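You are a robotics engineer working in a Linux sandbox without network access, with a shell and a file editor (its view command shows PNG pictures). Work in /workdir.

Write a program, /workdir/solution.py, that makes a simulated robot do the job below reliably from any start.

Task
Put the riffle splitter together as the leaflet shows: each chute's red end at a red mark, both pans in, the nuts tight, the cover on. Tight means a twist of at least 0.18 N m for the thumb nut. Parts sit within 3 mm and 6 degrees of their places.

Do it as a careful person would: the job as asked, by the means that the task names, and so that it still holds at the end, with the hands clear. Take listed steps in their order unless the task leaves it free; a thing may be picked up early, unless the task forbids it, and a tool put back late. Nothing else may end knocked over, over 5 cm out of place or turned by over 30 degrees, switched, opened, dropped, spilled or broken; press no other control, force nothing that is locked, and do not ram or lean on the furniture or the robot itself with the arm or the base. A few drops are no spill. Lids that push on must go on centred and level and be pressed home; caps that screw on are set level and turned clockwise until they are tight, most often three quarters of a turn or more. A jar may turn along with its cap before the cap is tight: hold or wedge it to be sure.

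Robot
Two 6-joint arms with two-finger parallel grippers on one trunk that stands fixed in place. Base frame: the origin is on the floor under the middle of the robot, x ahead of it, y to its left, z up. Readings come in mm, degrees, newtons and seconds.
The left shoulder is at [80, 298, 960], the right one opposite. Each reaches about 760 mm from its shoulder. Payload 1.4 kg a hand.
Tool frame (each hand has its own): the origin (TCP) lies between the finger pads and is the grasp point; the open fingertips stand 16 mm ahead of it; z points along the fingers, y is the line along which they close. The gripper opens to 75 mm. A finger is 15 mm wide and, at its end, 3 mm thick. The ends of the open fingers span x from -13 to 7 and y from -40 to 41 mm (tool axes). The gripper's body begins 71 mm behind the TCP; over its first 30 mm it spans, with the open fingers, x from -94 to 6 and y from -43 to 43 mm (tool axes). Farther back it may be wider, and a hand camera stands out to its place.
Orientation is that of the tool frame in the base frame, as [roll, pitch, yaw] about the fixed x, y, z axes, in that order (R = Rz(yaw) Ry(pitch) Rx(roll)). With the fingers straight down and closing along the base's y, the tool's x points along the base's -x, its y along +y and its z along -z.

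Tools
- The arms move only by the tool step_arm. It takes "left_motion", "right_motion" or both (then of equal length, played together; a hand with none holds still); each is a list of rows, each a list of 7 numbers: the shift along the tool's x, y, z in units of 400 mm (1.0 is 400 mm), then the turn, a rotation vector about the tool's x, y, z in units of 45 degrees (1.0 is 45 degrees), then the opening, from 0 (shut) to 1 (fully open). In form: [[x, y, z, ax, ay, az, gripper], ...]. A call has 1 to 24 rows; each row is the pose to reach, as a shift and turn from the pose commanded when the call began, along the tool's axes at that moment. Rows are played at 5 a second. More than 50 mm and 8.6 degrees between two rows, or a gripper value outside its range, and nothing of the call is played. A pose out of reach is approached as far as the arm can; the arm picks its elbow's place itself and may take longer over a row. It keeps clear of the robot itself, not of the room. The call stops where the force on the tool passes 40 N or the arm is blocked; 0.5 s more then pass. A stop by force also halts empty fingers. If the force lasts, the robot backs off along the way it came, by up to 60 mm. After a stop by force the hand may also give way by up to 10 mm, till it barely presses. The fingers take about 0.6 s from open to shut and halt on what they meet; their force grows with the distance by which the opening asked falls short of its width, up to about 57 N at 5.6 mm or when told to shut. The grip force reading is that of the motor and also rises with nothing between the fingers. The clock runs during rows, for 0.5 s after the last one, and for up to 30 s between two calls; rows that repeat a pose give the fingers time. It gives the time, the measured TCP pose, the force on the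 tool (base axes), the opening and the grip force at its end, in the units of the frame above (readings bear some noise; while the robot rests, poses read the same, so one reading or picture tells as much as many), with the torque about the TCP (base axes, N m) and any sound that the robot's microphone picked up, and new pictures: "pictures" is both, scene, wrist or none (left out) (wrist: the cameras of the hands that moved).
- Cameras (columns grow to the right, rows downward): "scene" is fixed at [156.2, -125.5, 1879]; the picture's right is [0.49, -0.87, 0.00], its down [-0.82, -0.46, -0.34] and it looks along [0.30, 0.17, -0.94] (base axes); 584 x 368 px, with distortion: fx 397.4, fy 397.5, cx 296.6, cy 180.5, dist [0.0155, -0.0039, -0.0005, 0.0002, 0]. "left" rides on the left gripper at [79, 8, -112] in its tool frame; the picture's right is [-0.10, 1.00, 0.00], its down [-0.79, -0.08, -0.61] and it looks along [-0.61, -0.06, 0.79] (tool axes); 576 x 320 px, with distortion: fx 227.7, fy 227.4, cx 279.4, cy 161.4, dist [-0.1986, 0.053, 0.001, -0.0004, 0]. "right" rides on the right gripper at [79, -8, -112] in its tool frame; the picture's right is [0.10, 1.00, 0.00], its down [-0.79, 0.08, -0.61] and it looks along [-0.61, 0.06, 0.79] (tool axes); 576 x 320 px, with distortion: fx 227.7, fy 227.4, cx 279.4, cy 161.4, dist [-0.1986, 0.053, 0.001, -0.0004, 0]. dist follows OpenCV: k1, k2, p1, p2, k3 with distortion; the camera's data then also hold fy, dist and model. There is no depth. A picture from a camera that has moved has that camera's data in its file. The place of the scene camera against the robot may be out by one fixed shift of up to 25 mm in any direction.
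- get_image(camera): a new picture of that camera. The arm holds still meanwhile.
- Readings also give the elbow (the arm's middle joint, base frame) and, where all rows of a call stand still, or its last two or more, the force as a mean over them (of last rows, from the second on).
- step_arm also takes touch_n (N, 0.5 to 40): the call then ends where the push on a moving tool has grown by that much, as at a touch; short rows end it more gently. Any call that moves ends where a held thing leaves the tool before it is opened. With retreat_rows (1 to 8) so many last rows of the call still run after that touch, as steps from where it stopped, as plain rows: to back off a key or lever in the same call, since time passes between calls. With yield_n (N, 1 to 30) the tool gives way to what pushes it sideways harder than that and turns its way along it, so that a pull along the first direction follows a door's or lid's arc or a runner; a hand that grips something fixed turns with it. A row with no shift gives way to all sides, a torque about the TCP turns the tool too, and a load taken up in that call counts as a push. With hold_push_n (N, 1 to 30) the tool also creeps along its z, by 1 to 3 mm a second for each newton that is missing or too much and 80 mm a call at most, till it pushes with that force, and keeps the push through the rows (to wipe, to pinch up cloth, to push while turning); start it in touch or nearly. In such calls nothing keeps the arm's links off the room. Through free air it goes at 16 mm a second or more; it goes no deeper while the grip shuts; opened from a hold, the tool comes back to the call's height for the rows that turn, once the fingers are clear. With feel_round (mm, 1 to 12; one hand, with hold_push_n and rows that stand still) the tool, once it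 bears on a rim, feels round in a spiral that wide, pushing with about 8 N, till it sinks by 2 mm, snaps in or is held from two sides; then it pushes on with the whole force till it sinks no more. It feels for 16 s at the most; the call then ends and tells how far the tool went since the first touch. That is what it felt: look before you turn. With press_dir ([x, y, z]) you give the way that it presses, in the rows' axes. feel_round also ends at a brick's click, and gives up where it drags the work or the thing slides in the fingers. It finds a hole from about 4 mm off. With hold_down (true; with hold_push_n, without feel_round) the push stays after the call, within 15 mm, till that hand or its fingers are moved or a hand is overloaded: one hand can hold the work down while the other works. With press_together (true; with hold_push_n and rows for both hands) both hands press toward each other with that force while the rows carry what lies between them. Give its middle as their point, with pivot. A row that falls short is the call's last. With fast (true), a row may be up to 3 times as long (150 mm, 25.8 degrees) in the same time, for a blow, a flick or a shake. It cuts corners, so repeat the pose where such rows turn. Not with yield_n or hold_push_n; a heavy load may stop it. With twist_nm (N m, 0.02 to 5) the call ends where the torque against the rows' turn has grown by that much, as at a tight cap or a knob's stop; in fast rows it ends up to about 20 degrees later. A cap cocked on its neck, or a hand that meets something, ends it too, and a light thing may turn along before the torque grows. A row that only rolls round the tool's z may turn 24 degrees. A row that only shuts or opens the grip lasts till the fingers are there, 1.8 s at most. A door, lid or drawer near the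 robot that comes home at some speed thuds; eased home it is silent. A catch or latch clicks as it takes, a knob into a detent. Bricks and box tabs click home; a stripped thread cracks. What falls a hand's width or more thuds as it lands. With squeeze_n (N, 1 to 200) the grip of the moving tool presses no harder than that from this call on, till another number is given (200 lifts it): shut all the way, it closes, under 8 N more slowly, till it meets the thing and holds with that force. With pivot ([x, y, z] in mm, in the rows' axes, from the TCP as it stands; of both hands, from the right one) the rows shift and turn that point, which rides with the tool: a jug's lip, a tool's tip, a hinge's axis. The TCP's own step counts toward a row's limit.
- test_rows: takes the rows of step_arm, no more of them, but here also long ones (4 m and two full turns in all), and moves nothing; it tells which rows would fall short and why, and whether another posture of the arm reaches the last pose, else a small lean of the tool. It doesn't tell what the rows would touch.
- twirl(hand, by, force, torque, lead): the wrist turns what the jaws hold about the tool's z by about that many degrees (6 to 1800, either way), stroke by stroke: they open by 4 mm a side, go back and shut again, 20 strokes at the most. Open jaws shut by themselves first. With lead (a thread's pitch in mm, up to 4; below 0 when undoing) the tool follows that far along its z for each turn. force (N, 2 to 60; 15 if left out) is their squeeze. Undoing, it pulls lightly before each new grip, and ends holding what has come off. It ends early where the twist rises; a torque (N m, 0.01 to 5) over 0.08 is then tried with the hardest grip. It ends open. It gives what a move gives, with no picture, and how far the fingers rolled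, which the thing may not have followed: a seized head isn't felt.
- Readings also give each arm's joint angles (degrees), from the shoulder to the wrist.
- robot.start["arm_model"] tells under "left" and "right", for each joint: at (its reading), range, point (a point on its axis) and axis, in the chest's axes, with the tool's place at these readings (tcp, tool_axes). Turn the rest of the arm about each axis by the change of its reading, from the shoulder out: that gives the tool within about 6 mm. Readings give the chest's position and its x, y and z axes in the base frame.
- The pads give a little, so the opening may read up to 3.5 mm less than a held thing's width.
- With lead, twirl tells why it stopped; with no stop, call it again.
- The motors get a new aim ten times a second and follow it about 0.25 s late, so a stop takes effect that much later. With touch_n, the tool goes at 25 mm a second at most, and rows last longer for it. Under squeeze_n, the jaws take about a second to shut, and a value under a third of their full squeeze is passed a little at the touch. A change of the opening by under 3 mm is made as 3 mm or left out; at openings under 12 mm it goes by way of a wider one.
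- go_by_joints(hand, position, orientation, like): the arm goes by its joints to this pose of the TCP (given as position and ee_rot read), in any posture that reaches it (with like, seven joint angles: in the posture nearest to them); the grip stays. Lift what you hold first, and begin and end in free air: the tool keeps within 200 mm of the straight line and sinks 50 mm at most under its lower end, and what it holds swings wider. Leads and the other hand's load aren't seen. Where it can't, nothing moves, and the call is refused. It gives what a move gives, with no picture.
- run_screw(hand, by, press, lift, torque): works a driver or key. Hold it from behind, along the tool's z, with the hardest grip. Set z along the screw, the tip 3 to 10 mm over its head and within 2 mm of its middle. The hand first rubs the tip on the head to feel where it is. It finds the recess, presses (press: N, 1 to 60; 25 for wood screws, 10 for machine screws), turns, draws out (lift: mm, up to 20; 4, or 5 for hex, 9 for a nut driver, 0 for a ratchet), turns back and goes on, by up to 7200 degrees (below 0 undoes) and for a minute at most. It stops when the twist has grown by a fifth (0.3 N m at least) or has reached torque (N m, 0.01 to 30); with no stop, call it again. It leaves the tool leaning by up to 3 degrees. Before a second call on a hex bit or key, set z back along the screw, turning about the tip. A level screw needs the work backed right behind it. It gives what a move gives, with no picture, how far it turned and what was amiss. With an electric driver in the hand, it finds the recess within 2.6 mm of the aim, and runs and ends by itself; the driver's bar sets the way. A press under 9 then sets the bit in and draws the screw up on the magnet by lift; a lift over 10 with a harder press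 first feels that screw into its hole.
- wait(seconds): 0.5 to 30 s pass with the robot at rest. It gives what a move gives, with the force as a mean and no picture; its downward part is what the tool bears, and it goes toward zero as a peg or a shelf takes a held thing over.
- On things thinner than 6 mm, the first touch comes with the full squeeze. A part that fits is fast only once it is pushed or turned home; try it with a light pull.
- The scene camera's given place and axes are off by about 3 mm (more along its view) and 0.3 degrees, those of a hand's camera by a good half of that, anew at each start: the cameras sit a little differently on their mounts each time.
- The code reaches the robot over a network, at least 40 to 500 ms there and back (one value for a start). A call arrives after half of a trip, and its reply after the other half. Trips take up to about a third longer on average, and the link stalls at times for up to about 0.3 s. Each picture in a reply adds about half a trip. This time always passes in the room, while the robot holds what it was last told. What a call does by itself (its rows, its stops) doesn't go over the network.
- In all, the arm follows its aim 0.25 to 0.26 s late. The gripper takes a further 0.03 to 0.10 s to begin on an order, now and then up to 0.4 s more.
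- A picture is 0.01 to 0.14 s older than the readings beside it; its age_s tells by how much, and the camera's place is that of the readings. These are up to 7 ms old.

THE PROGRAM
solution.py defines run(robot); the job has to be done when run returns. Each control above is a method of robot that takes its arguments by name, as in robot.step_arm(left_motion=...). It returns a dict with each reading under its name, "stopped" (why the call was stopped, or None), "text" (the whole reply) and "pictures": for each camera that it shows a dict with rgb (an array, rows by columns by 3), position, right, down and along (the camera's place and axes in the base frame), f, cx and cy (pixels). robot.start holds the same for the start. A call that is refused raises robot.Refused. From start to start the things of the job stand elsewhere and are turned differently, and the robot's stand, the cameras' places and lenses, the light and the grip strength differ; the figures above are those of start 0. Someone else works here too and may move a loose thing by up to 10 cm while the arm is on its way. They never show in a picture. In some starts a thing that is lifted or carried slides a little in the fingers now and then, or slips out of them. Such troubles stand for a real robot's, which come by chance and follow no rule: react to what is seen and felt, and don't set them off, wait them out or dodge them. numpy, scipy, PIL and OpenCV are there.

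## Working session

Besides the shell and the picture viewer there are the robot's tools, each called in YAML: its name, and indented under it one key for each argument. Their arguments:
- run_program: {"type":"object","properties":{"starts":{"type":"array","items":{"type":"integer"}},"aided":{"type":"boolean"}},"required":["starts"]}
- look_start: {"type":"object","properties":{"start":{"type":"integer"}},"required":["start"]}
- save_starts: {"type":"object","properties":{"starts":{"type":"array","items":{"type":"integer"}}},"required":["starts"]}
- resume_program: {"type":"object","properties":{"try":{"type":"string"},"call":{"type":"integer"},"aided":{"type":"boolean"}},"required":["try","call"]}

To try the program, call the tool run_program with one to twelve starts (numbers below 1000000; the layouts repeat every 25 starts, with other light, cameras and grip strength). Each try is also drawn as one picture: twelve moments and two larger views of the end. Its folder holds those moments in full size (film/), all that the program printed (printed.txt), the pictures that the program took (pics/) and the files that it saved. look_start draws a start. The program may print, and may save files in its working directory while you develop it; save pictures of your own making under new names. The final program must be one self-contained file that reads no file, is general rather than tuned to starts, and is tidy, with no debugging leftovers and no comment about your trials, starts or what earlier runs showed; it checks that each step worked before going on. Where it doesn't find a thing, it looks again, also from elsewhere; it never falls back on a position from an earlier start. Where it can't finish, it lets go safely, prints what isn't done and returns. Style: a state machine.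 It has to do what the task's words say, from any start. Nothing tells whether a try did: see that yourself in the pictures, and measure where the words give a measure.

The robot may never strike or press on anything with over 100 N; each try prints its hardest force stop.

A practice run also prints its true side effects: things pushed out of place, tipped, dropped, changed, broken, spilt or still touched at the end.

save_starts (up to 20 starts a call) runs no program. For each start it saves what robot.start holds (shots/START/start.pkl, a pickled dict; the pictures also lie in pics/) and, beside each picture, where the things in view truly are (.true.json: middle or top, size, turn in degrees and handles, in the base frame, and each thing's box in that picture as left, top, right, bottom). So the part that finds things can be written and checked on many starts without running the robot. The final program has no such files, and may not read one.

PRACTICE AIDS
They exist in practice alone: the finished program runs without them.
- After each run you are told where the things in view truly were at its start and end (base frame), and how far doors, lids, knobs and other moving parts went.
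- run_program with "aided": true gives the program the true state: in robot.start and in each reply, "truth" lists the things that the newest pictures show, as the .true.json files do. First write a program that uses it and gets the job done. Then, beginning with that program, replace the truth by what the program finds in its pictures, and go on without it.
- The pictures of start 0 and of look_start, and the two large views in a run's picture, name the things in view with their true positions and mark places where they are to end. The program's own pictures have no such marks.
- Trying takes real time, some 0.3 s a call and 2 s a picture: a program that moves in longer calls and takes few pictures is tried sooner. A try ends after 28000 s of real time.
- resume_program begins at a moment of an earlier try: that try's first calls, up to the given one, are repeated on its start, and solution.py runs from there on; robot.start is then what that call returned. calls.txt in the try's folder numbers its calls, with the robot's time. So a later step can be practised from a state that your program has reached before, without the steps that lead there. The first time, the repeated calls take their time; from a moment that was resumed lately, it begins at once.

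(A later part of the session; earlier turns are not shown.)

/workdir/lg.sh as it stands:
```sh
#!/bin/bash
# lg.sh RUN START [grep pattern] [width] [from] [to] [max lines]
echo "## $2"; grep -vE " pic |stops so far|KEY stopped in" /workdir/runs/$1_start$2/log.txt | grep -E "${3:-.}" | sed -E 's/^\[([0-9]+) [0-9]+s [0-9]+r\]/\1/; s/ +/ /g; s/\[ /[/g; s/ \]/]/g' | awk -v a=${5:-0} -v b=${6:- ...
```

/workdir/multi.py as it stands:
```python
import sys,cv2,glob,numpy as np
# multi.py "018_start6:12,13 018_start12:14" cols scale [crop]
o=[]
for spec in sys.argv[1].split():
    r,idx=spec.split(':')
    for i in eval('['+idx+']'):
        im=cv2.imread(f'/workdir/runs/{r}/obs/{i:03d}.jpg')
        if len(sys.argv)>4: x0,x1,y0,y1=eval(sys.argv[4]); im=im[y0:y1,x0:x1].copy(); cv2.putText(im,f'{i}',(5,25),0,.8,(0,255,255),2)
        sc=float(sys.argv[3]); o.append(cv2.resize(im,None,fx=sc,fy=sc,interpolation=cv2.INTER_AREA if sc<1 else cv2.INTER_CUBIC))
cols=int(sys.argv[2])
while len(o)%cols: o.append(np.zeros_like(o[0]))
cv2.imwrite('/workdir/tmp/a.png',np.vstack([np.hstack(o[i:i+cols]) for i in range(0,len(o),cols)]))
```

```bash
cd /workdir && grep -E " pic " runs/025_start402/log.txt | sed -n 30,60p | cut -c1-50; python multi.py "025_start402:31,32,33,40" 2 0.8; ./lg.sh 025 402 "try" 130 65 100 60
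```

```text
[61 176s 230r] pic 30 take fr:11/1.00 ch:32/0.88 c
[63 180s 236r] pic 31 look_at_load fr:18/1.00 ch:4
[67 188s 246r] pic 32 look_at fr:102/0.91 ch:35/0.
[68 193s 251r] pic 33 confirm fr:202/0.86 ch:36/0.
[69 197s 257r] pic 34 look_at fr:231/0.96 nu:16/1.
[70 204s 267r] pic 35 look_at pa:75/0.96 pa:25/0.8
[71 209s 274r] pic 36 look_at fr:129/0.92 ch:36/0.
[72 216s 283r] pic 37 look_at fr:224/0.83 ch:35/0.
[73 221s 291r] pic 38 look_at fr:217/0.94 ch:30/0.
[74 226s 296r] pic 39 look_at fr:9/1.00 ch:33/0.61
[75 229s 300r] pic 40 look_at fr:47/0.98 ch:39/0.7
[76 235s 307r] pic 41 look_at fr:33/1.00 pa:61/0.9
[77 239s 313r] pic 42 look_at fr:252/0.88 ch:5/0.2
[78 244s 319r] pic 43 confirm fr:201/0.87 ch:49/0.
[79 248s 324r] pic 44 confirm fr:82/0.80 ch:42/0.6
[80 252s 328r] pic 45 look_at fr:228/0.97 nu:16/1.
[81 259s 337r] pic 46 look_at pa:75/0.97
[82 264s 342r] pic 47 look_at fr:130/0.90 ch:36/0.
[83 270s 349r] pic 48 look_at fr:220/0.84 ch:35/0.
[84 276s 356r] pic 49 look_at fr:216/0.94 ch:30/0.
[85 281s 361r] pic 50 look_at fr:9/1.00 ch:33/0.61
[86 284s 365r] pic 51 look_at fr:47/0.98 ch:39/0.7
[87 290s 373r] pic 52 look_at fr:33/1.00 pa:61/0.9
[88 295s 380r] pic 53 look_at fr:251/0.86 ch:5/0.6
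[90 307s 391r] pic 54 look_at fr:252/0.92 ch:14/0.
[91 313s 399r] pic 55 look_at nu:17/1.00 nu:19/0.9
[92 319s 405r] pic 56 look_at fr:140/0.89 ch:22/0.
[93 324s 412r] pic 57 look_at fr:220/0.79 pa:27/0.
[94 329s 419r] pic 58 look_at fr:244/0.91 ch:8/0.2
[95 336s 427r] pic 59 look_at fr:12/1.00 nu:15/1.0
[96 340s 433r] pic 60 look_at fr:68/0.97 ho:153/0.
## 402
67 try chute [406. 345. 7.] 30 0.4 0.4 [2.88] 90
67 try chute [388. 314. 7.] 35 0.37 0.4 [2.86] 90
67 try chute [372. 123. 26.] 14 0.71 0.4 [1.18] 90
67 try chute [421. 127. 26.] 15 0.73 0.4 [1.14] 90
67 try chute [391. 69. 26.] 22 0.68 0.4 [1.64] 90
69 try chute [609. -210. 26.] 19 0.05 0.4 [1.39] 90
69 try chute [609. -210. 26.] 21 0.05 0.4 [1.33] 90
69 try chute [631. -239. 26.] 22 0.05 0.4 [1.16] 90
69 try chute [599. -201. 26.] 19 0.05 0.4 [1.22] 90
69 try chute [599. -201. 26.] 20 0.05 0.4 [1.21] 90
69 try chute [523. -328. 26.] 3 0.0 0.48 [1.19] 90
69 try chute [515. -279. 26.] 3 0.0 0.48 [1.2] 90
69 try chute [515. -279. 26.] 6 0.5 0.48 [1.19] 90
69 try chute [528. -341. 26.] 4 1.0 0.52 [1.5] 90
69 try chute [528. -291. 26.] 4 1.0 0.52 [1.5] 90
69 try chute [528. -291. 26.] 7 0.57 0.52 [1.52] 90
69 try chute [528. -341. 26.] 6 0.67 0.52 [1.52] 90
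69 try chute [761. 213. 7.] 5 0.0 0.55 [0.86] 90
70 try chute [706. 292. 26.] 3 0.0 0.56 [2.17] 90
70 try chute [701. 341. 26.] 3 0.0 0.56 [2.17] 90
71 try chute [486. 153. 26.] 10 0.0 0.47 [0.74] 90
71 try chute [482. 203. 26.] 10 0.0 0.47 [0.74] 90
71 try chute [483. 169. 26.] 15 0.07 0.49 [0.64] 90
71 try chute [478. 219. 26.] 15 0.13 0.49 [0.64] 90
71 try chute [474. 147. 26.] 9 0.0 0.49 [0.75] 90
71 try chute [487. 196. 26.] 9 0.0 0.49 [0.75] 90
71 try chute [585. 10. 26.] 7 0.14 0.54 [0.81] 90
71 try chute [585. 60. 26.] 7 0.0 0.54 [0.86] 90
72 try chute [404. 346. 7.] 24 0.5 0.4 [2.83] 90
72 try chute [389. 312. 7.] 24 0.5 0.4 [2.83] 90
72 try chute [390. 56. 26.] 24 0.54 0.4 [1.47] 90
72 try chute [386. 106. 26.] 24 0.54 0.4 [1.46] 90
72 try chute [391. 70. 26.] 22 0.45 0.48 [1.47] 90
72 try chute [378. 118. 26.] 21 0.48 0.48 [1.46] 90
72 try chute [368. 329. 26.] 32 0.41 0.49 [2.43] 90
72 try chute [415. 346. 26.] 29 0.48 0.49 [2.41] 90
72 try chute [405. 186. 26.] 9 0.56 0.5 [0.65] 90
72 try chute [455. 190. 26.] 11 0.45 0.5 [0.66] 90
72 try chute [378. 65. 26.] 22 0.5 0.51 [1.3] 90
72 try chute [378. 116. 26.] 22 0.5 0.51 [1.29] 90
72 try chute [387. 310. 7.] 27 0.52 0.53 [2.85] 90
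72 try chute [407. 348. 7.] 24 0.5 0.57 [2.72] 90
74 try chute [683. 179. 26.] 10 0.2 0.56 [0.64] 90
74 try chute [683. 179. 26.] 14 0.07 0.56 [0.65] 90
75 try chute [406. 345. 7.] 25 0.48 0.4 [2.85] 90
75 try chute [419. 297. 7.] 28 0.43 0.4 [2.85] 90
75 try chute [388. 315. 7.] 25 0.48 0.4 [2.85] 90
75 try chute [437. 328. 7.] 28 0.43 0.4 [2.84] 90
75 try chute [400. 57. 26.] 19 0.42 0.46 [1.63] 90
75 try chute [395. 107. 26.] 19 0.37 0.46 [1.63] 90
75 try chute [425. 300. 7.] 27 0.3 0.49 [2.96] 90
75 try chute [400. 343. 7.] 27 0.26 0.49 [2.95] 90
75 try chute [391. 309. 7.] 27 0.22 0.5 [2.95] 90
75 try chute [434. 334. 7.] 26 0.27 0.5 [2.95] 90
75 try chute [386. 300. 26.] 24 0.21 0.5 [2.85] 90
75 try chute [435. 313. 26.] 24 0.21 0.5 [2.87] 90
75 try chute [373. 326. 26.] 28 0.36 0.5 [2.35] 90
75 try chute [422. 339. 26.] 28 0.32 0.5 [2.4] 90
75 try chute [429. 299. 26.] 26 0.42 0.51 [2.76] 90
75 try chute [412. 346. 26.] 27 0.44 0.51 [2.7] 90
```

View /workdir/tmp/a.png

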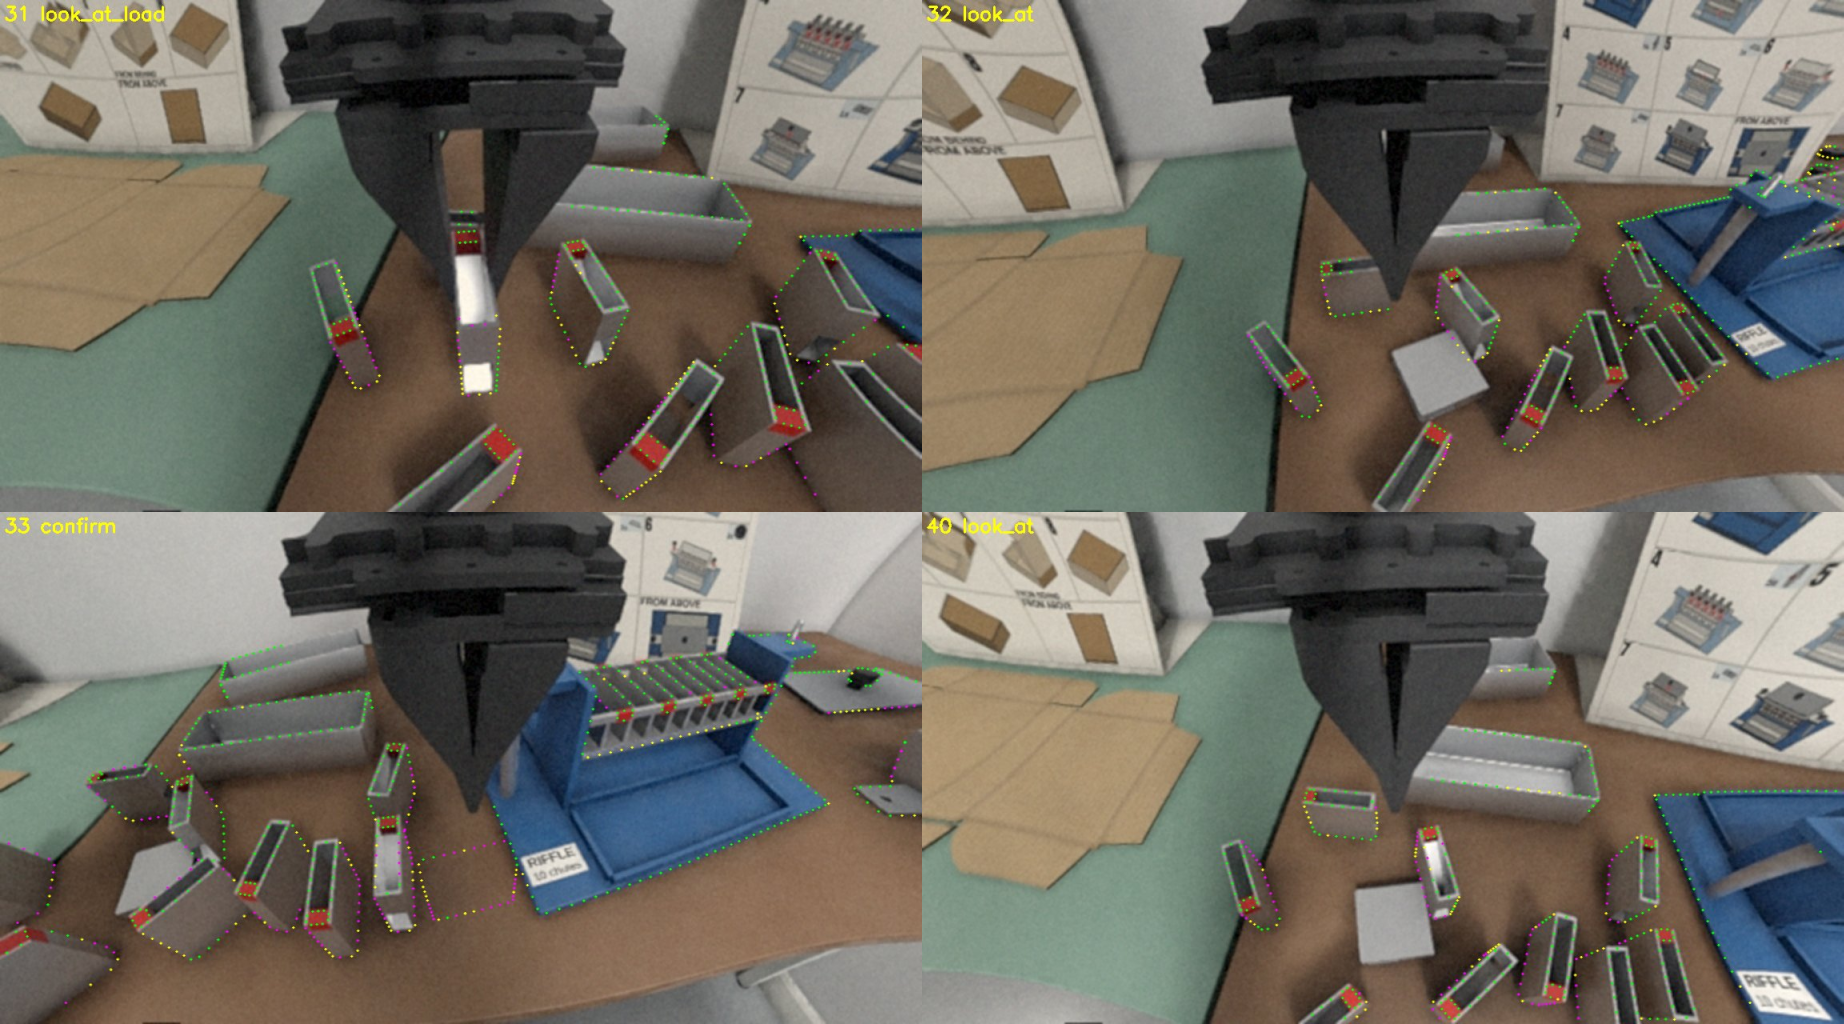

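```bash
cd /workdir && cat src/b_shape.py src/e_view.py; cat t60.py; ls runs/025_start402/states | tr '\n' ' '
```

```text
# ---------------------------------------------------------------- shapes

NOTHING, BLUE, STEEL, BLACK, BENCH, RED = range(6)      # materials
HUE, REDNESS, DARK, RIDGE, RIM = range(5)               # what marks an edge in a picture
FACES = ((0, 3, 2, 1), (4, 5, 6, 7), (0, 1, 5, 4), (1, 2, 6, 5), (2, 3, 7, 6), (3, 0, 4, 7))
PLANES = 10
LOWER = 'lower'                                         # an outline without the top edges


class Shape:
    """Convex solids, and the edges and bright rims on them that a camera can follow."""

    def __init__(self, grain=9, border=HUE, foot=-np.inf):
        """The outline is an edge of the kind border, but below the height foot it is lost in the part's own shadow."""
        self.grain, self.border, self.foot = grain, border, foot
        self.planes = np.zeros((0, PLANES, 4))
        self.materials = np.zeros(0, int)
        self.edges, self.rims, self.rods = [], [], []
        self.skin = np.zeros((0, 3))

    def _solid(self, planes, material, skin):
        planes = planes + planes[:1] * (PLANES - len(planes))
        self.planes = np.concatenate([self.planes, [planes]])
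        self.materials = np.append(self.materials, material)
        self.skin = np.vstack([self.skin, skin])
        self.low, self.high = self.skin.min(0), self.skin.max(0)
        self.middle = (self.low + self.high) / 2
        self.radius = np.linalg.norm(self.skin - self.middle, axis=1).max() + 1

    def block(self, corners, material, outline=True):
        """A solid with two four-cornered ends."""
        c = np.array(corners, float)
        planes, skin, sides = [], [], {}
        for face in FACES:
            p = c[list(face)]
            n = unit(np.cross(p[2] - p[0], p[3] - p[1]))
            n = n * np.sign(n @ (p.mean(0) - c.mean(0)))
            planes.append([*n, (p @ n).max()])
            u, v = np.meshgrid(*[np.linspace(0, 1, int(np.linalg.norm(p[k] - p[0]) / self.grain) + 2) for k in (1, 3)])
            u, v = u.reshape(-1, 1), v.reshape(-1, 1)
            skin.append((1 - v) * ((1 - u) * p[0] + u * p[1]) + v * ((1 - u) * p[3] + u * p[2]))
            for i, j in zip(face, face[1:] + face[:1]):
                sides.setdefault((min(i, j), max(i, j)), []).append(n)
        self._solid(planes, material, np.unique(np.vstack(skin).round(1), axis=0))
        if outline:
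            self.edges += [(c[i], c[j], n[0], n[1], material) for (i, j), n in sides.items()
                           if outline != LOWER or i < 4]

    def box(self, xs, ys, zs, material, outline=True):
        ring = ((0, 0), (1, 0), (1, 1), (0, 1))
        self.block([(xs[i], ys[j], z) for z in zs for i, j in ring], material, outline)

    def rod(self, a, b, radius, material, outline=True):
        a, b = np.array(a, float), np.array(b, float)
        w = unit(b - a)
        u = unit(np.cross(w, EX if abs(w[0]) < 0.9 else EY))
        ring = [np.cos(t) * u + np.sin(t) * np.cross(w, u) for t in np.arange(8) * np.pi / 4]
        planes = [[*n, n @ a + radius * 0.97] for n in ring] + [[*w, w @ b], [*-w, -w @ a]]
        stops = np.linspace(a, b, int(np.linalg.norm(b - a) / self.grain) + 2)
        self._solid(planes, material, np.vstack([stops + radius * n for n in ring]))
        if outline:
            self.rods.append((a, b, radius, material))

    def tub(self, bottom, top, zs, wall, outline):
        """Four walls that lean outward; bottom and top are the outer half sizes."""
        ring = ((-1, -1), (1, -1), (1, 1), (-1, 1))
        for s, t in zip(ring, ring[1:] + ring[:1]):
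            self.block([(k[0] * (size[0] - inset), k[1] * (size[1] - inset), z)
                        for size, z in zip((bottom, top), zs)
                        for k, inset in ((s, 0), (t, 0), (t, wall), (s, wall))], STEEL, outline)

    def rim(self, a, b, kind=RIDGE):
        """The top of a thin wall: a RIDGE shows as a bright line, a RIM also as any step in brightness."""
        self.rims.append((np.array(a, float), np.array(b, float), np.cross(np.subtract(b, a), EZ), EZ, kind))

    def rims_round(self, x, y, z, kind):
        for k in (1, -1):
            self.rim((k * x, 4 - y, z), (k * x, y - 4, z), kind)
            self.rim((4 - x, k * y, z), (x - 4, k * y, z), kind)

    def mark(self, a, b, out, face):
        """The border of a red patch on a face."""
        self.rims.append((np.array(a, float), np.array(b, float), out, face, REDNESS))

    def outline(self, eye, spacing):
        """Points of the outline seen from eye, each with its tangent, outward way, material and fixed kind."""
        rows = []

        def line(a, b, out, material, kind=-1):
            length = np.linalg.norm(b - a)
            count = max(1, round(length / spacing * (2 if kind == REDNESS and self.radius < 50 else 1)))
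            points = a + np.outer((np.arange(count) + 0.5) / count, b - a)
            rows.append(np.hstack([points, np.tile([*(b - a) / length, *out, material, kind], (count, 1))]))

        for a, b, n, m, material in self.edges:
            if (n @ (eye - a) > 0) != (m @ (eye - a) > 0):
                line(a, b, n + m, material)
        for a, b, out, face, kind in self.rims:
            if kind == RIM or face @ unit(eye - a) > 0.15:
                line(a, b, unit(out), STEEL, kind)
        for a, b, radius, material in self.rods:
            w = unit(b - a)
            toward = eye - a - w * (w @ (eye - a))
            u = unit(toward)
            v = np.cross(w, u)
            graze = np.arccos(min(radius / np.linalg.norm(toward), 1))
            for t in (graze, -graze):
                n = np.cos(t) * u + np.sin(t) * v
                line(a + radius * n, b + radius * n, n, material)
            count = max(3, round(np.pi * radius / spacing * 1.5))
            for end, way in ((a, -w), (b, w)):
                arc = (-graze, graze) if way @ (eye - end) < 0 else (graze, 2 * np.pi - graze)
                for t in np.linspace(*arc, count + 2)[1:-1]:
                    n = np.cos(t) * u + np.sin(t) * v
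                    rows.append([[*(end + radius * n), *np.cross(w, n), *(n + way), material, -1]])
        rows = np.vstack(rows)
        return rows[:, :3], rows[:, 3:6], rows[:, 6:9], rows[:, 9].astype(int), rows[:, 10].astype(int)

    def cast(self, eye, rays):
        """Distance to the first solid along each ray, and its material."""
        normals = self.planes[..., :3].astype(np.float32)
        room = (self.planes[..., 3] - self.planes[..., :3] @ eye).astype(np.float32)
        rate = np.einsum('spk,rk->psr', normals, rays.astype(np.float32), optimize=True)
        t = room.T[..., None] / np.where(np.abs(rate) < 1e-7, np.float32(1e-7), rate)
        enter = np.where(rate < -1e-7, t, -np.inf).max(0)
        leave = np.where(rate < -1e-7, np.inf, t).min(0)
        enter[(enter > leave) | (enter < 0)] = np.inf
        distance = enter.min(0)
        return distance, np.where(np.isfinite(distance), self.materials[enter.argmin(0)], NOTHING)

    def distance(self, points):
        """How far each point is at least from the solids; negative inside."""
        over = np.einsum('spk,rk->psr', self.planes[..., :3], points, optimize=True)
        return (over - self.planes[..., 3].T[..., None]).max(0).min(0)


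def clearance(movers, obstacles, enough=30.0):
    """Least distance, up to enough, from placed shapes to the bench and to other placed shapes."""
    for a, A in movers:
        enough = min(enough, (a.skin @ A[2, :3]).min() + A[2, 3])
        middle = apply(A, a.middle)
        for b, B in obstacles:
            inside = (middle - B[:3, 3]) @ B[:3, :3]
            if np.linalg.norm(inside - inside.clip(b.low, b.high)) > a.radius + enough:
                continue
            local = inv(B) @ A
            for points, solid in ((apply(local, a.skin), b), (apply(inv(local), b.skin), a)):
                points = points[((points > solid.low - enough) & (points < solid.high + enough)).all(1)]
                if len(points):
                    enough = min(enough, solid.distance(points).min())
            if enough < -3:
                return enough
    return enough

# ---------------------------------------------------------------- pictures

GAMMA = 2.2
MIXES = np.array([[-1, 0, 1], [1, -1.3, .3], [-.8, -.2, 0], [.1, .45, .45], [.1, .45, .45]], np.float32)
BLUR_BIAS = np.array([.17, .65, -.48, 0, 0])        # pixels by which blur moves each kind of edge outward
BLUENESS = np.array([0, 3, 2, 0, 1, 0])               # order of the materials in hue; 0 where it is not certain
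COLOUR = np.array([NOTHING, BLUE, STEEL, STEEL, BENCH, RED])     # black and steel are both grey


class View:
    """A picture with its lens and colours; for a hand camera also which pixels the hand leaves free."""

    def __init__(self, picture, mount=None, width=0.0):
        self.lens = np.array([[picture['f'], 0, picture['cx']], [0, picture.get('fy', picture['f']), picture['cy']],
                              [0, 0, 1]])
        self.dist = np.array(picture.get('dist', np.zeros(5)), float)
        rgb = picture['rgb'].astype(np.float32)
        self.size = rgb.shape[1::-1]
        if mount is None:
            hand = np.zeros(rgb.shape[:2], np.uint8)
            grey = np.median(rgb[rgb.min(2) > np.percentile(rgb.min(2), 75)], axis=0)
        else:
            fingers = self.covered(mount, finger_corners(width, 1)) | self.covered(mount, finger_corners(width, -1))
            hand = fingers | self.covered(mount, corners_of((-94, 6), (-43, 43), (-58, -100)))
            grey = rgb[cv2.erode(fingers, np.ones((11, 11), np.uint8)) > 0].mean(0)
        self.rgb = rgb = rgb * (grey.mean() / grey)
        self.free = cv2.distanceTransform(1 - hand, cv2.DIST_L2, 3)
        self.light = cv2.GaussianBlur(100 * (rgb / 100) ** GAMMA, (0, 0), 0.5)
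        self.materials = self.classify()

    def classify(self):
        """The material that each pixel looks like; paper and walls pass for steel."""
        r, g, b = cv2.split(cv2.GaussianBlur(self.rgb, (0, 0), 0.7))
        total = r + g + b + 15
        warm, red = (r - b) / total, (r - np.maximum(g, b)) / total
        brown = (warm > 0.1) & (red > 0.04) & (self.free > 3)
        bench_warm, bench_total = (np.median(a[brown]) if brown.any() else 0.0 for a in (warm, total))
        bench = (warm > 0.62 * bench_warm) & (red > 0.02) & (r - b > 0.42 * bench_warm * bench_total)
        tests = [self.free < 2.5, red > 0.2, warm < -0.13, bench, total < 0.7 * bench_total]
        return np.select(tests, [NOTHING, RED, BLUE, BENCH, BLACK], STEEL).astype(np.uint8)

    def covered(self, mount, corners):
        """The pixels behind a convex piece of the hand."""
        seen = apply(inv(mount), np.linspace(corners[:, None], corners[None], 6).reshape(-1, 3))
        pixels = self.project(seen[seen[:, 2] > 0.4 * np.linalg.norm(seen, axis=1)])
        return cv2.fillConvexPoly(np.zeros(self.size[::-1], np.uint8), cv2.convexHull(pixels.round().astype(np.int32)), 1)

    def project(self, points):
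        xy = points[:, :2] / np.maximum(points[:, 2:], 1e-3)
        x, y = xy.T
        k1, k2, p1, p2, k3 = self.dist
        r = x * x + y * y
        bent = xy * (1 + r * (k1 + r * (k2 + r * k3)))[:, None]
        bent += np.c_[2 * p1 * x * y + p2 * (r + 2 * x * x), p1 * (r + 2 * y * y) + 2 * p2 * x * y]
        return bent * np.diag(self.lens)[:2] + self.lens[:2, 2]

    def slopes(self, points):
        """Pixels per mm along the camera's axes."""
        return np.stack([(self.project(points + 0.1 * e) - self.project(points)) / 0.1 for e in np.eye(3)], -1)

    def rays(self, pixels):
        xy = cv2.undistortPointsIter(np.asarray(pixels, float).reshape(-1, 1, 2), self.lens, self.dist, None, None,
                                     (cv2.TERM_CRITERIA_COUNT, 20, 0)).reshape(-1, 2)
        return unit(np.c_[xy, np.ones(len(xy))])

    def sample(self, image, pixels):
        return cv2.remap(image, pixels.astype(np.float32), None, cv2.INTER_LINEAR, borderMode=cv2.BORDER_REPLICATE)

    def material_at(self, pixels):
        return cv2.remap(self.materials, pixels.astype(np.float32), None, cv2.INTER_NEAREST)

    def open_at(self, pixels):
        """Whether pixels lie in the picture and clear of the hand."""
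        inside = ((pixels > 2) & (pixels < np.array(self.size) - 3)).all(-1)
        return inside & (self.sample(self.free, np.clip(pixels, -1, 1e4).reshape(len(pixels), -1, 2))
                         .reshape(inside.shape) > 2.5)

    def responses(self, pixels, normals, kinds, reach, masked):
        """Offsets along the normals, and how much the picture looks like an edge of each kind there."""
        steps = np.arange(-reach - 3, reach + 3.1, 0.5)
        grid = pixels[:, None] + (steps + BLUR_BIAS[kinds, None])[..., None] * normals[:, None]
        along = normals[:, None, ::-1] * [1, -1]
        colours = sum(self.sample(self.light, grid + k * along) for k in (-2, -0.7, 0.7, 2)) / 4
        level = (gaussian_filter1d(colours.mean(-1), 4, axis=1) + 10) * 1.76
        signal = np.einsum('nsc,nc->ns', colours, MIXES[kinds])
        soft = gaussian_filter1d(signal, 0.8, axis=1)
        ridge = np.minimum(gaussian_filter1d(signal, 1.6, axis=1, order=2) * -12,
                           3 * (soft - np.maximum(np.roll(soft, 4, 1), np.roll(soft, -4, 1))))
        step = gaussian_filter1d(signal, 1.4, axis=1, order=1) * -6
        response = np.select([kinds[:, None] == RIDGE, kinds[:, None] == RIM], [ridge, np.maximum(ridge, 0.7 * np.abs(step))], step) / level
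        return steps, response * (self.open_at(grid) if masked else 1)

    def find_edges(self, pixels, normals, kinds, sigma, masked):
        """Offset along each normal, and strength, of the edge of that kind which is both strong and near."""
        steps, response = self.responses(pixels, normals, kinds, np.ceil(2.5 * sigma.max()), masked)
        offsets, left, middle, right = steps[6:-6], response[:, 5:-7], response[:, 6:-6], response[:, 7:-5]
        score = np.where((middle >= left) & (middle > right), np.sqrt(middle.clip(0, 0.6)), 0)
        at = (score * np.exp(-0.5 * (offsets / sigma[:, None]) ** 2)).argmax(1)
        a, b, c, s = (v[np.arange(len(at)), at] for v in (left, middle, right, score))
        return offsets[at] + 0.25 * (a - c) / np.minimum(a - 2 * b + c, -1e-6) * (s > 0), b * (s > 0)
exec(open('/workdir/rp.py').read())
J,R,T=resume('024_start313','0332_CHOOSE',0)
for p in J.parts('chute'):
    if not p.seat: c=p
for k in range(6):
    t=time.time(); m=J.planner().next_move(J.open_seats(),[]); print(m and (round(m.cost,1),m.arm.side,m.seat and m.seat.name,m.goal[:3,3].round(),round(tilt_of(m.goal))),round(time.time()-t,1))
    if not m or m.seat: break
    c.pose=m.goal
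    if tilt_of(c.pose)<20: c.shape=SHAPES['chute']
J,R,T=resume('024_start315','0273_CHOOSE',0)
m=J.planner().next_move(J.open_seats(),[]); print(m and (round(m.cost,1),m.arm.side,m.seat and m.seat.name,m.goal[:3,3].round(),grip_end(m.goal,m.grip)))
for run,name,n in (('024_start313','0112_TAKE',113),('024_start313','0150_TAKE',153)):
    J,R,T=resume(run,name,0)
    def each(k,arm):
        v=J.look(arm); cam=arm.camera()[0]
        for p in J.parts('chute'):
            if p.shown>8 and not p.holder: print(k,p.pose[:2,3].round(),p.shown,round(p.match,2),unit(cam[:3,3]-apply(p.pose,p.shape.middle))[2].round(2),backing(p,v,cam))
    walk(J,T,int(name[:4]),n,each)
0017_CHOOSE.pkl 0027_SEARCH.pkl 0028_CHOOSE.pkl 0035_SEARCH.pkl 0036_CHOOSE.pkl 0045_SEARCH.pkl 0046_CHOOSE.pkl 0056_SEARCH.pkl 0057_CHOOSE.pkl 0066_SEARCH.pkl 0067_CHOOSE.pkl 0068_RECOVER.pkl 0068_SEARCH.pkl 0077_CHOOSE.pkl 0079_RECOVER.pkl 0079_SEARCH.pkl 0098_CHOOSE.pkl 0107_SEARCH.pkl 0108_CHOOSE.pkl 0117_SEARCH.pkl 0118_CHOOSE.pkl 0127_SEARCH.pkl 0128_CHOOSE.pkl 0131_CHOOSE.pkl 0142_SEARCH.pkl 0143_CHOOSE.pkl 
```

```bash
cd /workdir && ./lg.sh 025 406 "==|LOST|found|TROUBLE|GONE|doubt|DROP|missing" 150 48 90 40; grep -E " pic " runs/025_start406/log.txt | awk '{print $1,$5,$6}' | sed -n 22,45p | tr '\n' ';'
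```

```text
## 406
52 LOST cover [550.95 -391.44 32.19]
53 == SEARCH
54 found cover [552. -391. -0.] -6 0
54 missing []
54 == CHOOSE
54 RESULT cover h 32 from [551. -390.] true [([542.0, -401.0, 756.0], -97.0, 0)] mine [(array([552., -391., 16.]), 0, 0.97)] missing []
61 LOST chute [388.09 224.85 32.68]
62 == SEARCH
63 doubt chute [375.45 179.68] 47 0.04 0.5
63 GONE
63 doubt chute [405.17 279.] 44 0.27 1.0
63 doubt chute [475.04 242.66] 19 0.16 1.0
74 doubt chute [428.41 148.37] 27 0.26 1.0
74 doubt chute [479.04 206.99] 23 0.13 1.0
78 doubt hopper [414.25 -400.16] 43 0.4 1.0
84 missing ['chute']
84 == CHOOSE
84 RESULT chute h 33 from [388. 224.] true [([387.0, 194.0, 747.0], -148.0, 90)] mine [(array([405., 279., 25.]), 0, 0.0)] missing ['chute']
[40 22 take;[42 23 look_at_load;[46 24 look_at;[47 25 confirm;[49 26 take;[51 27 look_at_load;[54 28 look_at;[56 29 confirm;[58 30 take;[60 31 look_at_load;[63 32 look_at;[64 33 look_at;[65 34 look_at;[66 35 look_at;[67 36 look_at;[68 37 look_at;[69 38 look_at;[70 39 look_at;[71 40 look_at;[72 41 look_at;[73 42 look_at;[74 43 look_at;[76 44 look_at;[77 45 look_at;
```

```bash
cd /workdir && python multi.py "025_start406:31,32,33,34" 2 0.7; ./lg.sh 025 406 "try" 130 63 65 40
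```

```text
## 406
63 try chute [404. 280. 0.] 39 0.38 0.4 [2.61 2.08] 0
63 try chute [426. 291. 0.] 42 0.31 0.54 [2.64 0.63] 0
63 try chute [405. 278. 0.] 46 0.5 0.56 [2.08 1.88] 0
63 try chute [410. 282. 0.] 46 0.37 0.59 [2.07 1.34] 0
63 try chute [385. 229. 7.] 36 0.33 0.4 [2.7] 90
63 try chute [374. 176. 7.] 34 0.29 0.4 [2.71] 90
63 try chute [379. 267. 26.] 34 0.44 0.4 [2.52] 90
63 try chute [379. 267. 26.] 41 0.32 0.4 [2.71 2.17] 90
63 try chute [349. 151. 7.] 39 0.26 0.4 [2.71 0.] 90
63 try chute [399. 151. 7.] 35 0.26 0.4 [2.95 1.19] 90
63 try chute [360. 204. 7.] 34 0.44 0.4 [2.68] 90
63 try chute [392. 273. 26.] 34 0.24 0.4 [2.34] 90
63 try chute [363. 261. 26.] 36 0.39 0.4 [1.94] 90
63 try chute [412. 241. 26.] 36 0.17 0.43 [1.48] 90
63 try chute [466. 275. 7.] 15 0.4 0.45 [1.8] 90
63 try chute [339. 221. 26.] 42 0.21 0.46 [1.78] 90
63 try chute [380. 173. 26.] 27 0.26 0.46 [2.32] 90
63 try chute [396. 238. 26.] 36 0.08 0.48 [1.17] 90
63 try chute [488. 304. 7.] 11 0.55 0.48 [1.82] 90
63 try chute [493. 254. 7.] 17 0.59 0.48 [1.74 1.88] 90
63 try chute [428. 241. 26.] 31 0.19 0.49 [2.06] 90
63 try chute [372. 229. 7.] 36 0.36 0.5 [2.18] 90
63 try chute [503. 304. 7.] 11 0.55 0.51 [2.25] 90
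63 try chute [380. 186. 26.] 36 0.19 0.51 [2.79] 90
63 try chute [380. 236. 26.] 36 0.25 0.51 [2.75] 90
63 try chute [336. 151. 26.] 32 0.5 0.51 [2.3] 90
63 try chute [350. 257. 26.] 40 0.12 0.51 [1.39] 90
63 try chute [345. 206. 7.] 36 0.39 0.51 [2.18] 90
63 try chute [329. 177. 26.] 39 0.15 0.52 [2.21] 90
63 try chute [351. 180. 26.] 40 0.47 0.53 [1.76] 90
63 try chute [351. 230. 26.] 40 0.47 0.53 [1.76] 90
63 try chute [418. 253. 26.] 36 0.19 0.53 [1.07] 90
63 try chute [333. 161. 26.] 40 0.12 0.53 [0.42] 90
63 try chute [338. 211. 26.] 42 0.12 0.53 [0.41] 90
63 try chute [375. 228. 7.] 36 0.33 0.54 [2.74] 90
63 try chute [357. 197. 7.] 36 0.31 0.56 [2.75] 90
63 try chute [346. 157. 7.] 35 0.31 0.57 [2.6] 90
63 try chute [361. 176. 7.] 36 0.19 0.57 [2.29] 90
64 try chute [374. 176. 7.] 29 0.48 0.4 [3.] 90
64 try chute [385. 228. 7.] 36 0.58 0.4 [2.9] 90
```

View /workdir/tmp/a.png

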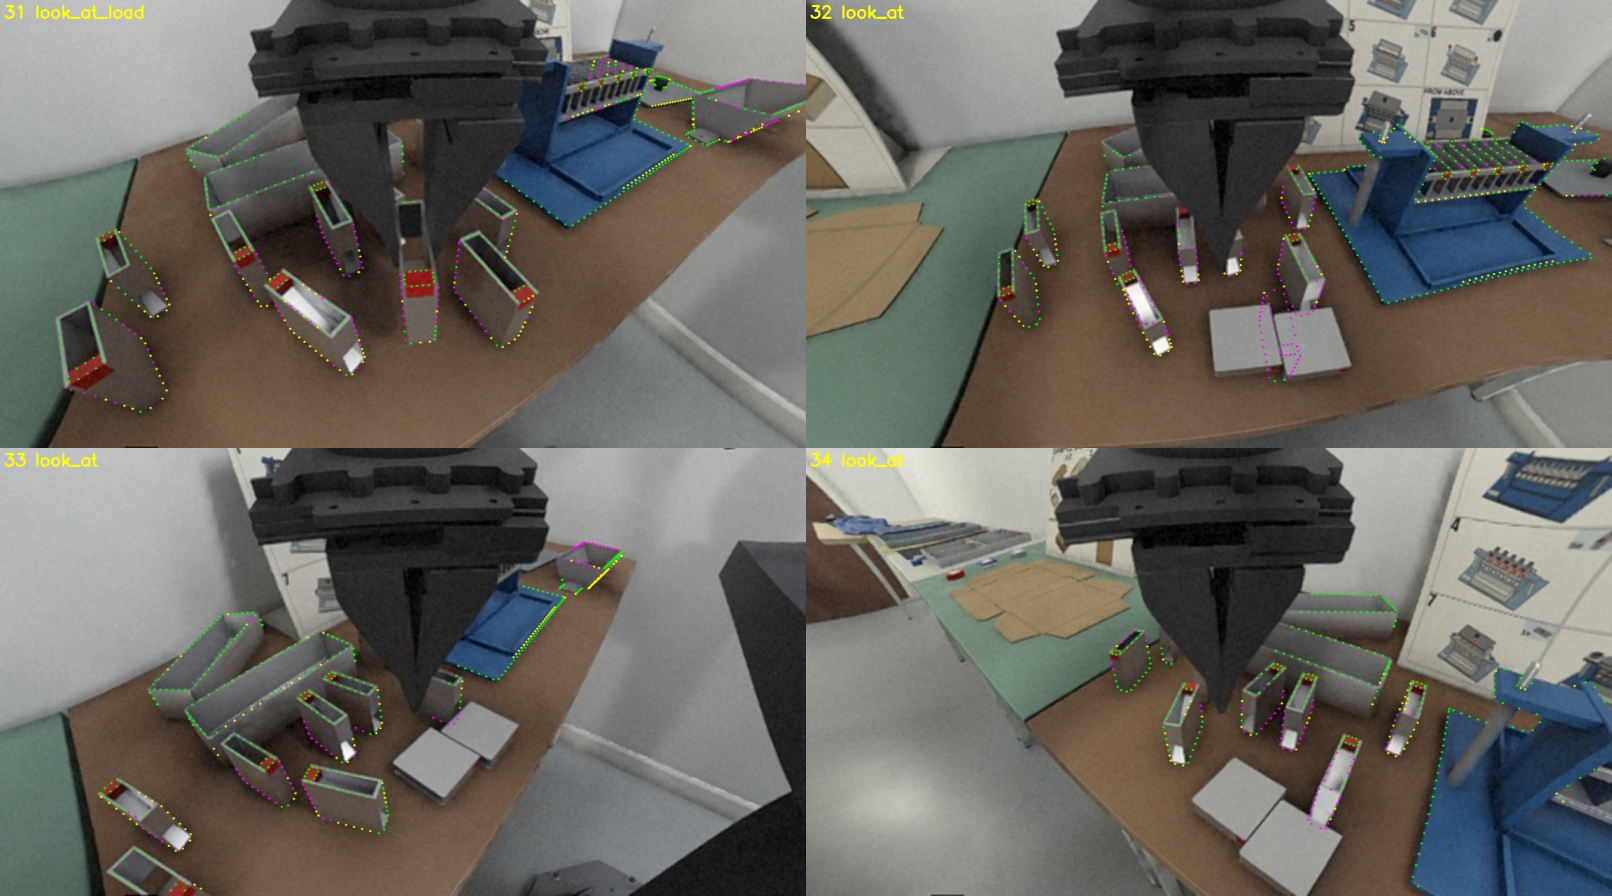

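```bash
cd /workdir && for r in runs/02[2345]_start*; do grep -B1 -E "found chute.* (8[0-9]|9[0-9])$" $r/log.txt | grep try | sed -E "s#^\[([0-9]+) [0-9]+s [0-9]+r\]#$(basename $r) \1#; s/ +/ /g" ; done | head -30; grep -n "toppled" src/*.py | cut -c1-170
```

```text
023_start200 29 try chute [393. 186. 26.] 20 0.1 0.58 [0.84] 90
023_start200 48 try chute [ 440. -362. 7.] 5 0.2 0.54 [0.69] 90
023_start201 27 try chute [393. 109. 7.] 32 0.44 0.56 [2.75] 90
023_start201 41 try chute [392. 119. 7.] 25 0.44 0.4 [2.96 1.7 ] 90
023_start203 29 try chute [384. 138. 26.] 42 0.6 0.4 [2.81 2.06] 90
023_start205 28 try chute [414. 387. 7.] 22 0.68 0.4 [3.03] 90
023_start206 32 try chute [380. 276. 26.] 37 0.57 0.49 [1.41 2.15] 90
023_start208 28 try chute [305. 496. 7.] 28 0.07 0.55 [2.6] 90
023_start208 43 try chute [ 317. -111. 26.] 22 0.68 0.4 [3.] 90
024_start311 120 try chute [359. 139. 26.] 45 0.47 0.4 [2.32 1.44] 90
024_start313 59 try chute [393. 180. 7.] 36 1.0 0.4 [2.99] 90
025_start400 65 try chute [391. 220. 7.] 40 0.68 0.4 [2.89 1.66] 90
025_start400 128 try chute [379. 372. 7.] 31 0.16 0.56 [2.56] 90
025_start400 137 try chute [398. 392. 7.] 21 0.76 0.4 [2.91] 90
025_start402 67 try chute [391. 69. 26.] 22 0.68 0.4 [1.64] 90
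025_start402 77 try chute [354. 160. 26.] 22 0.82 0.47 [2.05] 90
025_start404 69 try chute [401. 318. 7.] 32 0.78 0.4 [2.99] 90
025_start407 68 try chute [374. 310. 7.] 34 0.74 0.4 [2.98] 90
src/c_parts.py:52:def toppled_shape():
src/c_parts.py:106:              nut=nut_shape(), leaflet=leaflet_shape(), toppled=toppled_shape())
src/f_belief.py:75:        self.shape = SHAPES.get('toppled' if kind == 'chute' and tilt_of(pose) > 45 else kind)
src/f_find.py:141:    """Turns a toppled chute so that its red corner is where red has shown, or else where the cameras have not seen.
src/f_find.py:179:    if tilt_of(rest.pose) > 45:                         # the grey floor beyond the bench's edge might pass for a toppled part
src/f_find.py:192:    if kind == 'chute' and RED not in shares:           # a toppled chute may turn its red away, and then has to show all the better
src/f_find.py:193:        borne_out = part.shape is SHAPES['toppled'] and part.match > 0.68 and shares.get(STEEL, 0) > 1.5
src/i_plan.py:165:        sure = [part for part in parts if part.shape is not SHAPES['toppled']]
src/i_plan.py:231:        """A move that stands a toppled part up anywhere, or else lays it where that can be done."""
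src/i_plan.py:266:        toppled = (self.toward_upright(part) for part in loose if tilt_of(part.where()) > 45 and TOPPLED[part.kind])
src/i_plan.py:267:        return (self.choose(seats, parts) or next(filter(None, toppled), None) or self.clearing(seats, parts)
src/j_eyes.py:116:            self.review(arm, view, toppled=True)
src/j_eyes.py:123:    def review(self, arm, view, toppled=False):
src/j_eyes.py:128:            red_counts = part.shape is not SHAPES['toppled'] and (unit(sight)[2] > 0.7 or part.match < 0.5)
src/j_eyes.py:135:        for rests in ({kind: [rest] for kind, rest in UPRIGHT.items()}, TOPPLED)[:1 + toppled]:
src/j_eyes.py:140:                    if kind == 'chute' and (toppled or self.losses[kind]):
src/j_eyes.py:141:                        part.shape = SHAPES['toppled']
src/j_eyes.py:186:    def sweep(self, arm, views, least=0, toppled=False):
src/j_eyes.py:195:            self.review(arm, view, toppled)
src/k_hands.py:42:        chute.put(None, upright @ FLIP if opened and chute.shape is SHAPES['toppled'] else upright, 0)
src/m_job.py:49:        return [part for part in self.belief.parts if part.shape is SHAPES['toppled'] and not part.holder and part not in self.examined]
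src/m_job.py:102:            self.sweep(arm, SIDE_VIEWS[::-1], toppled=True)
```

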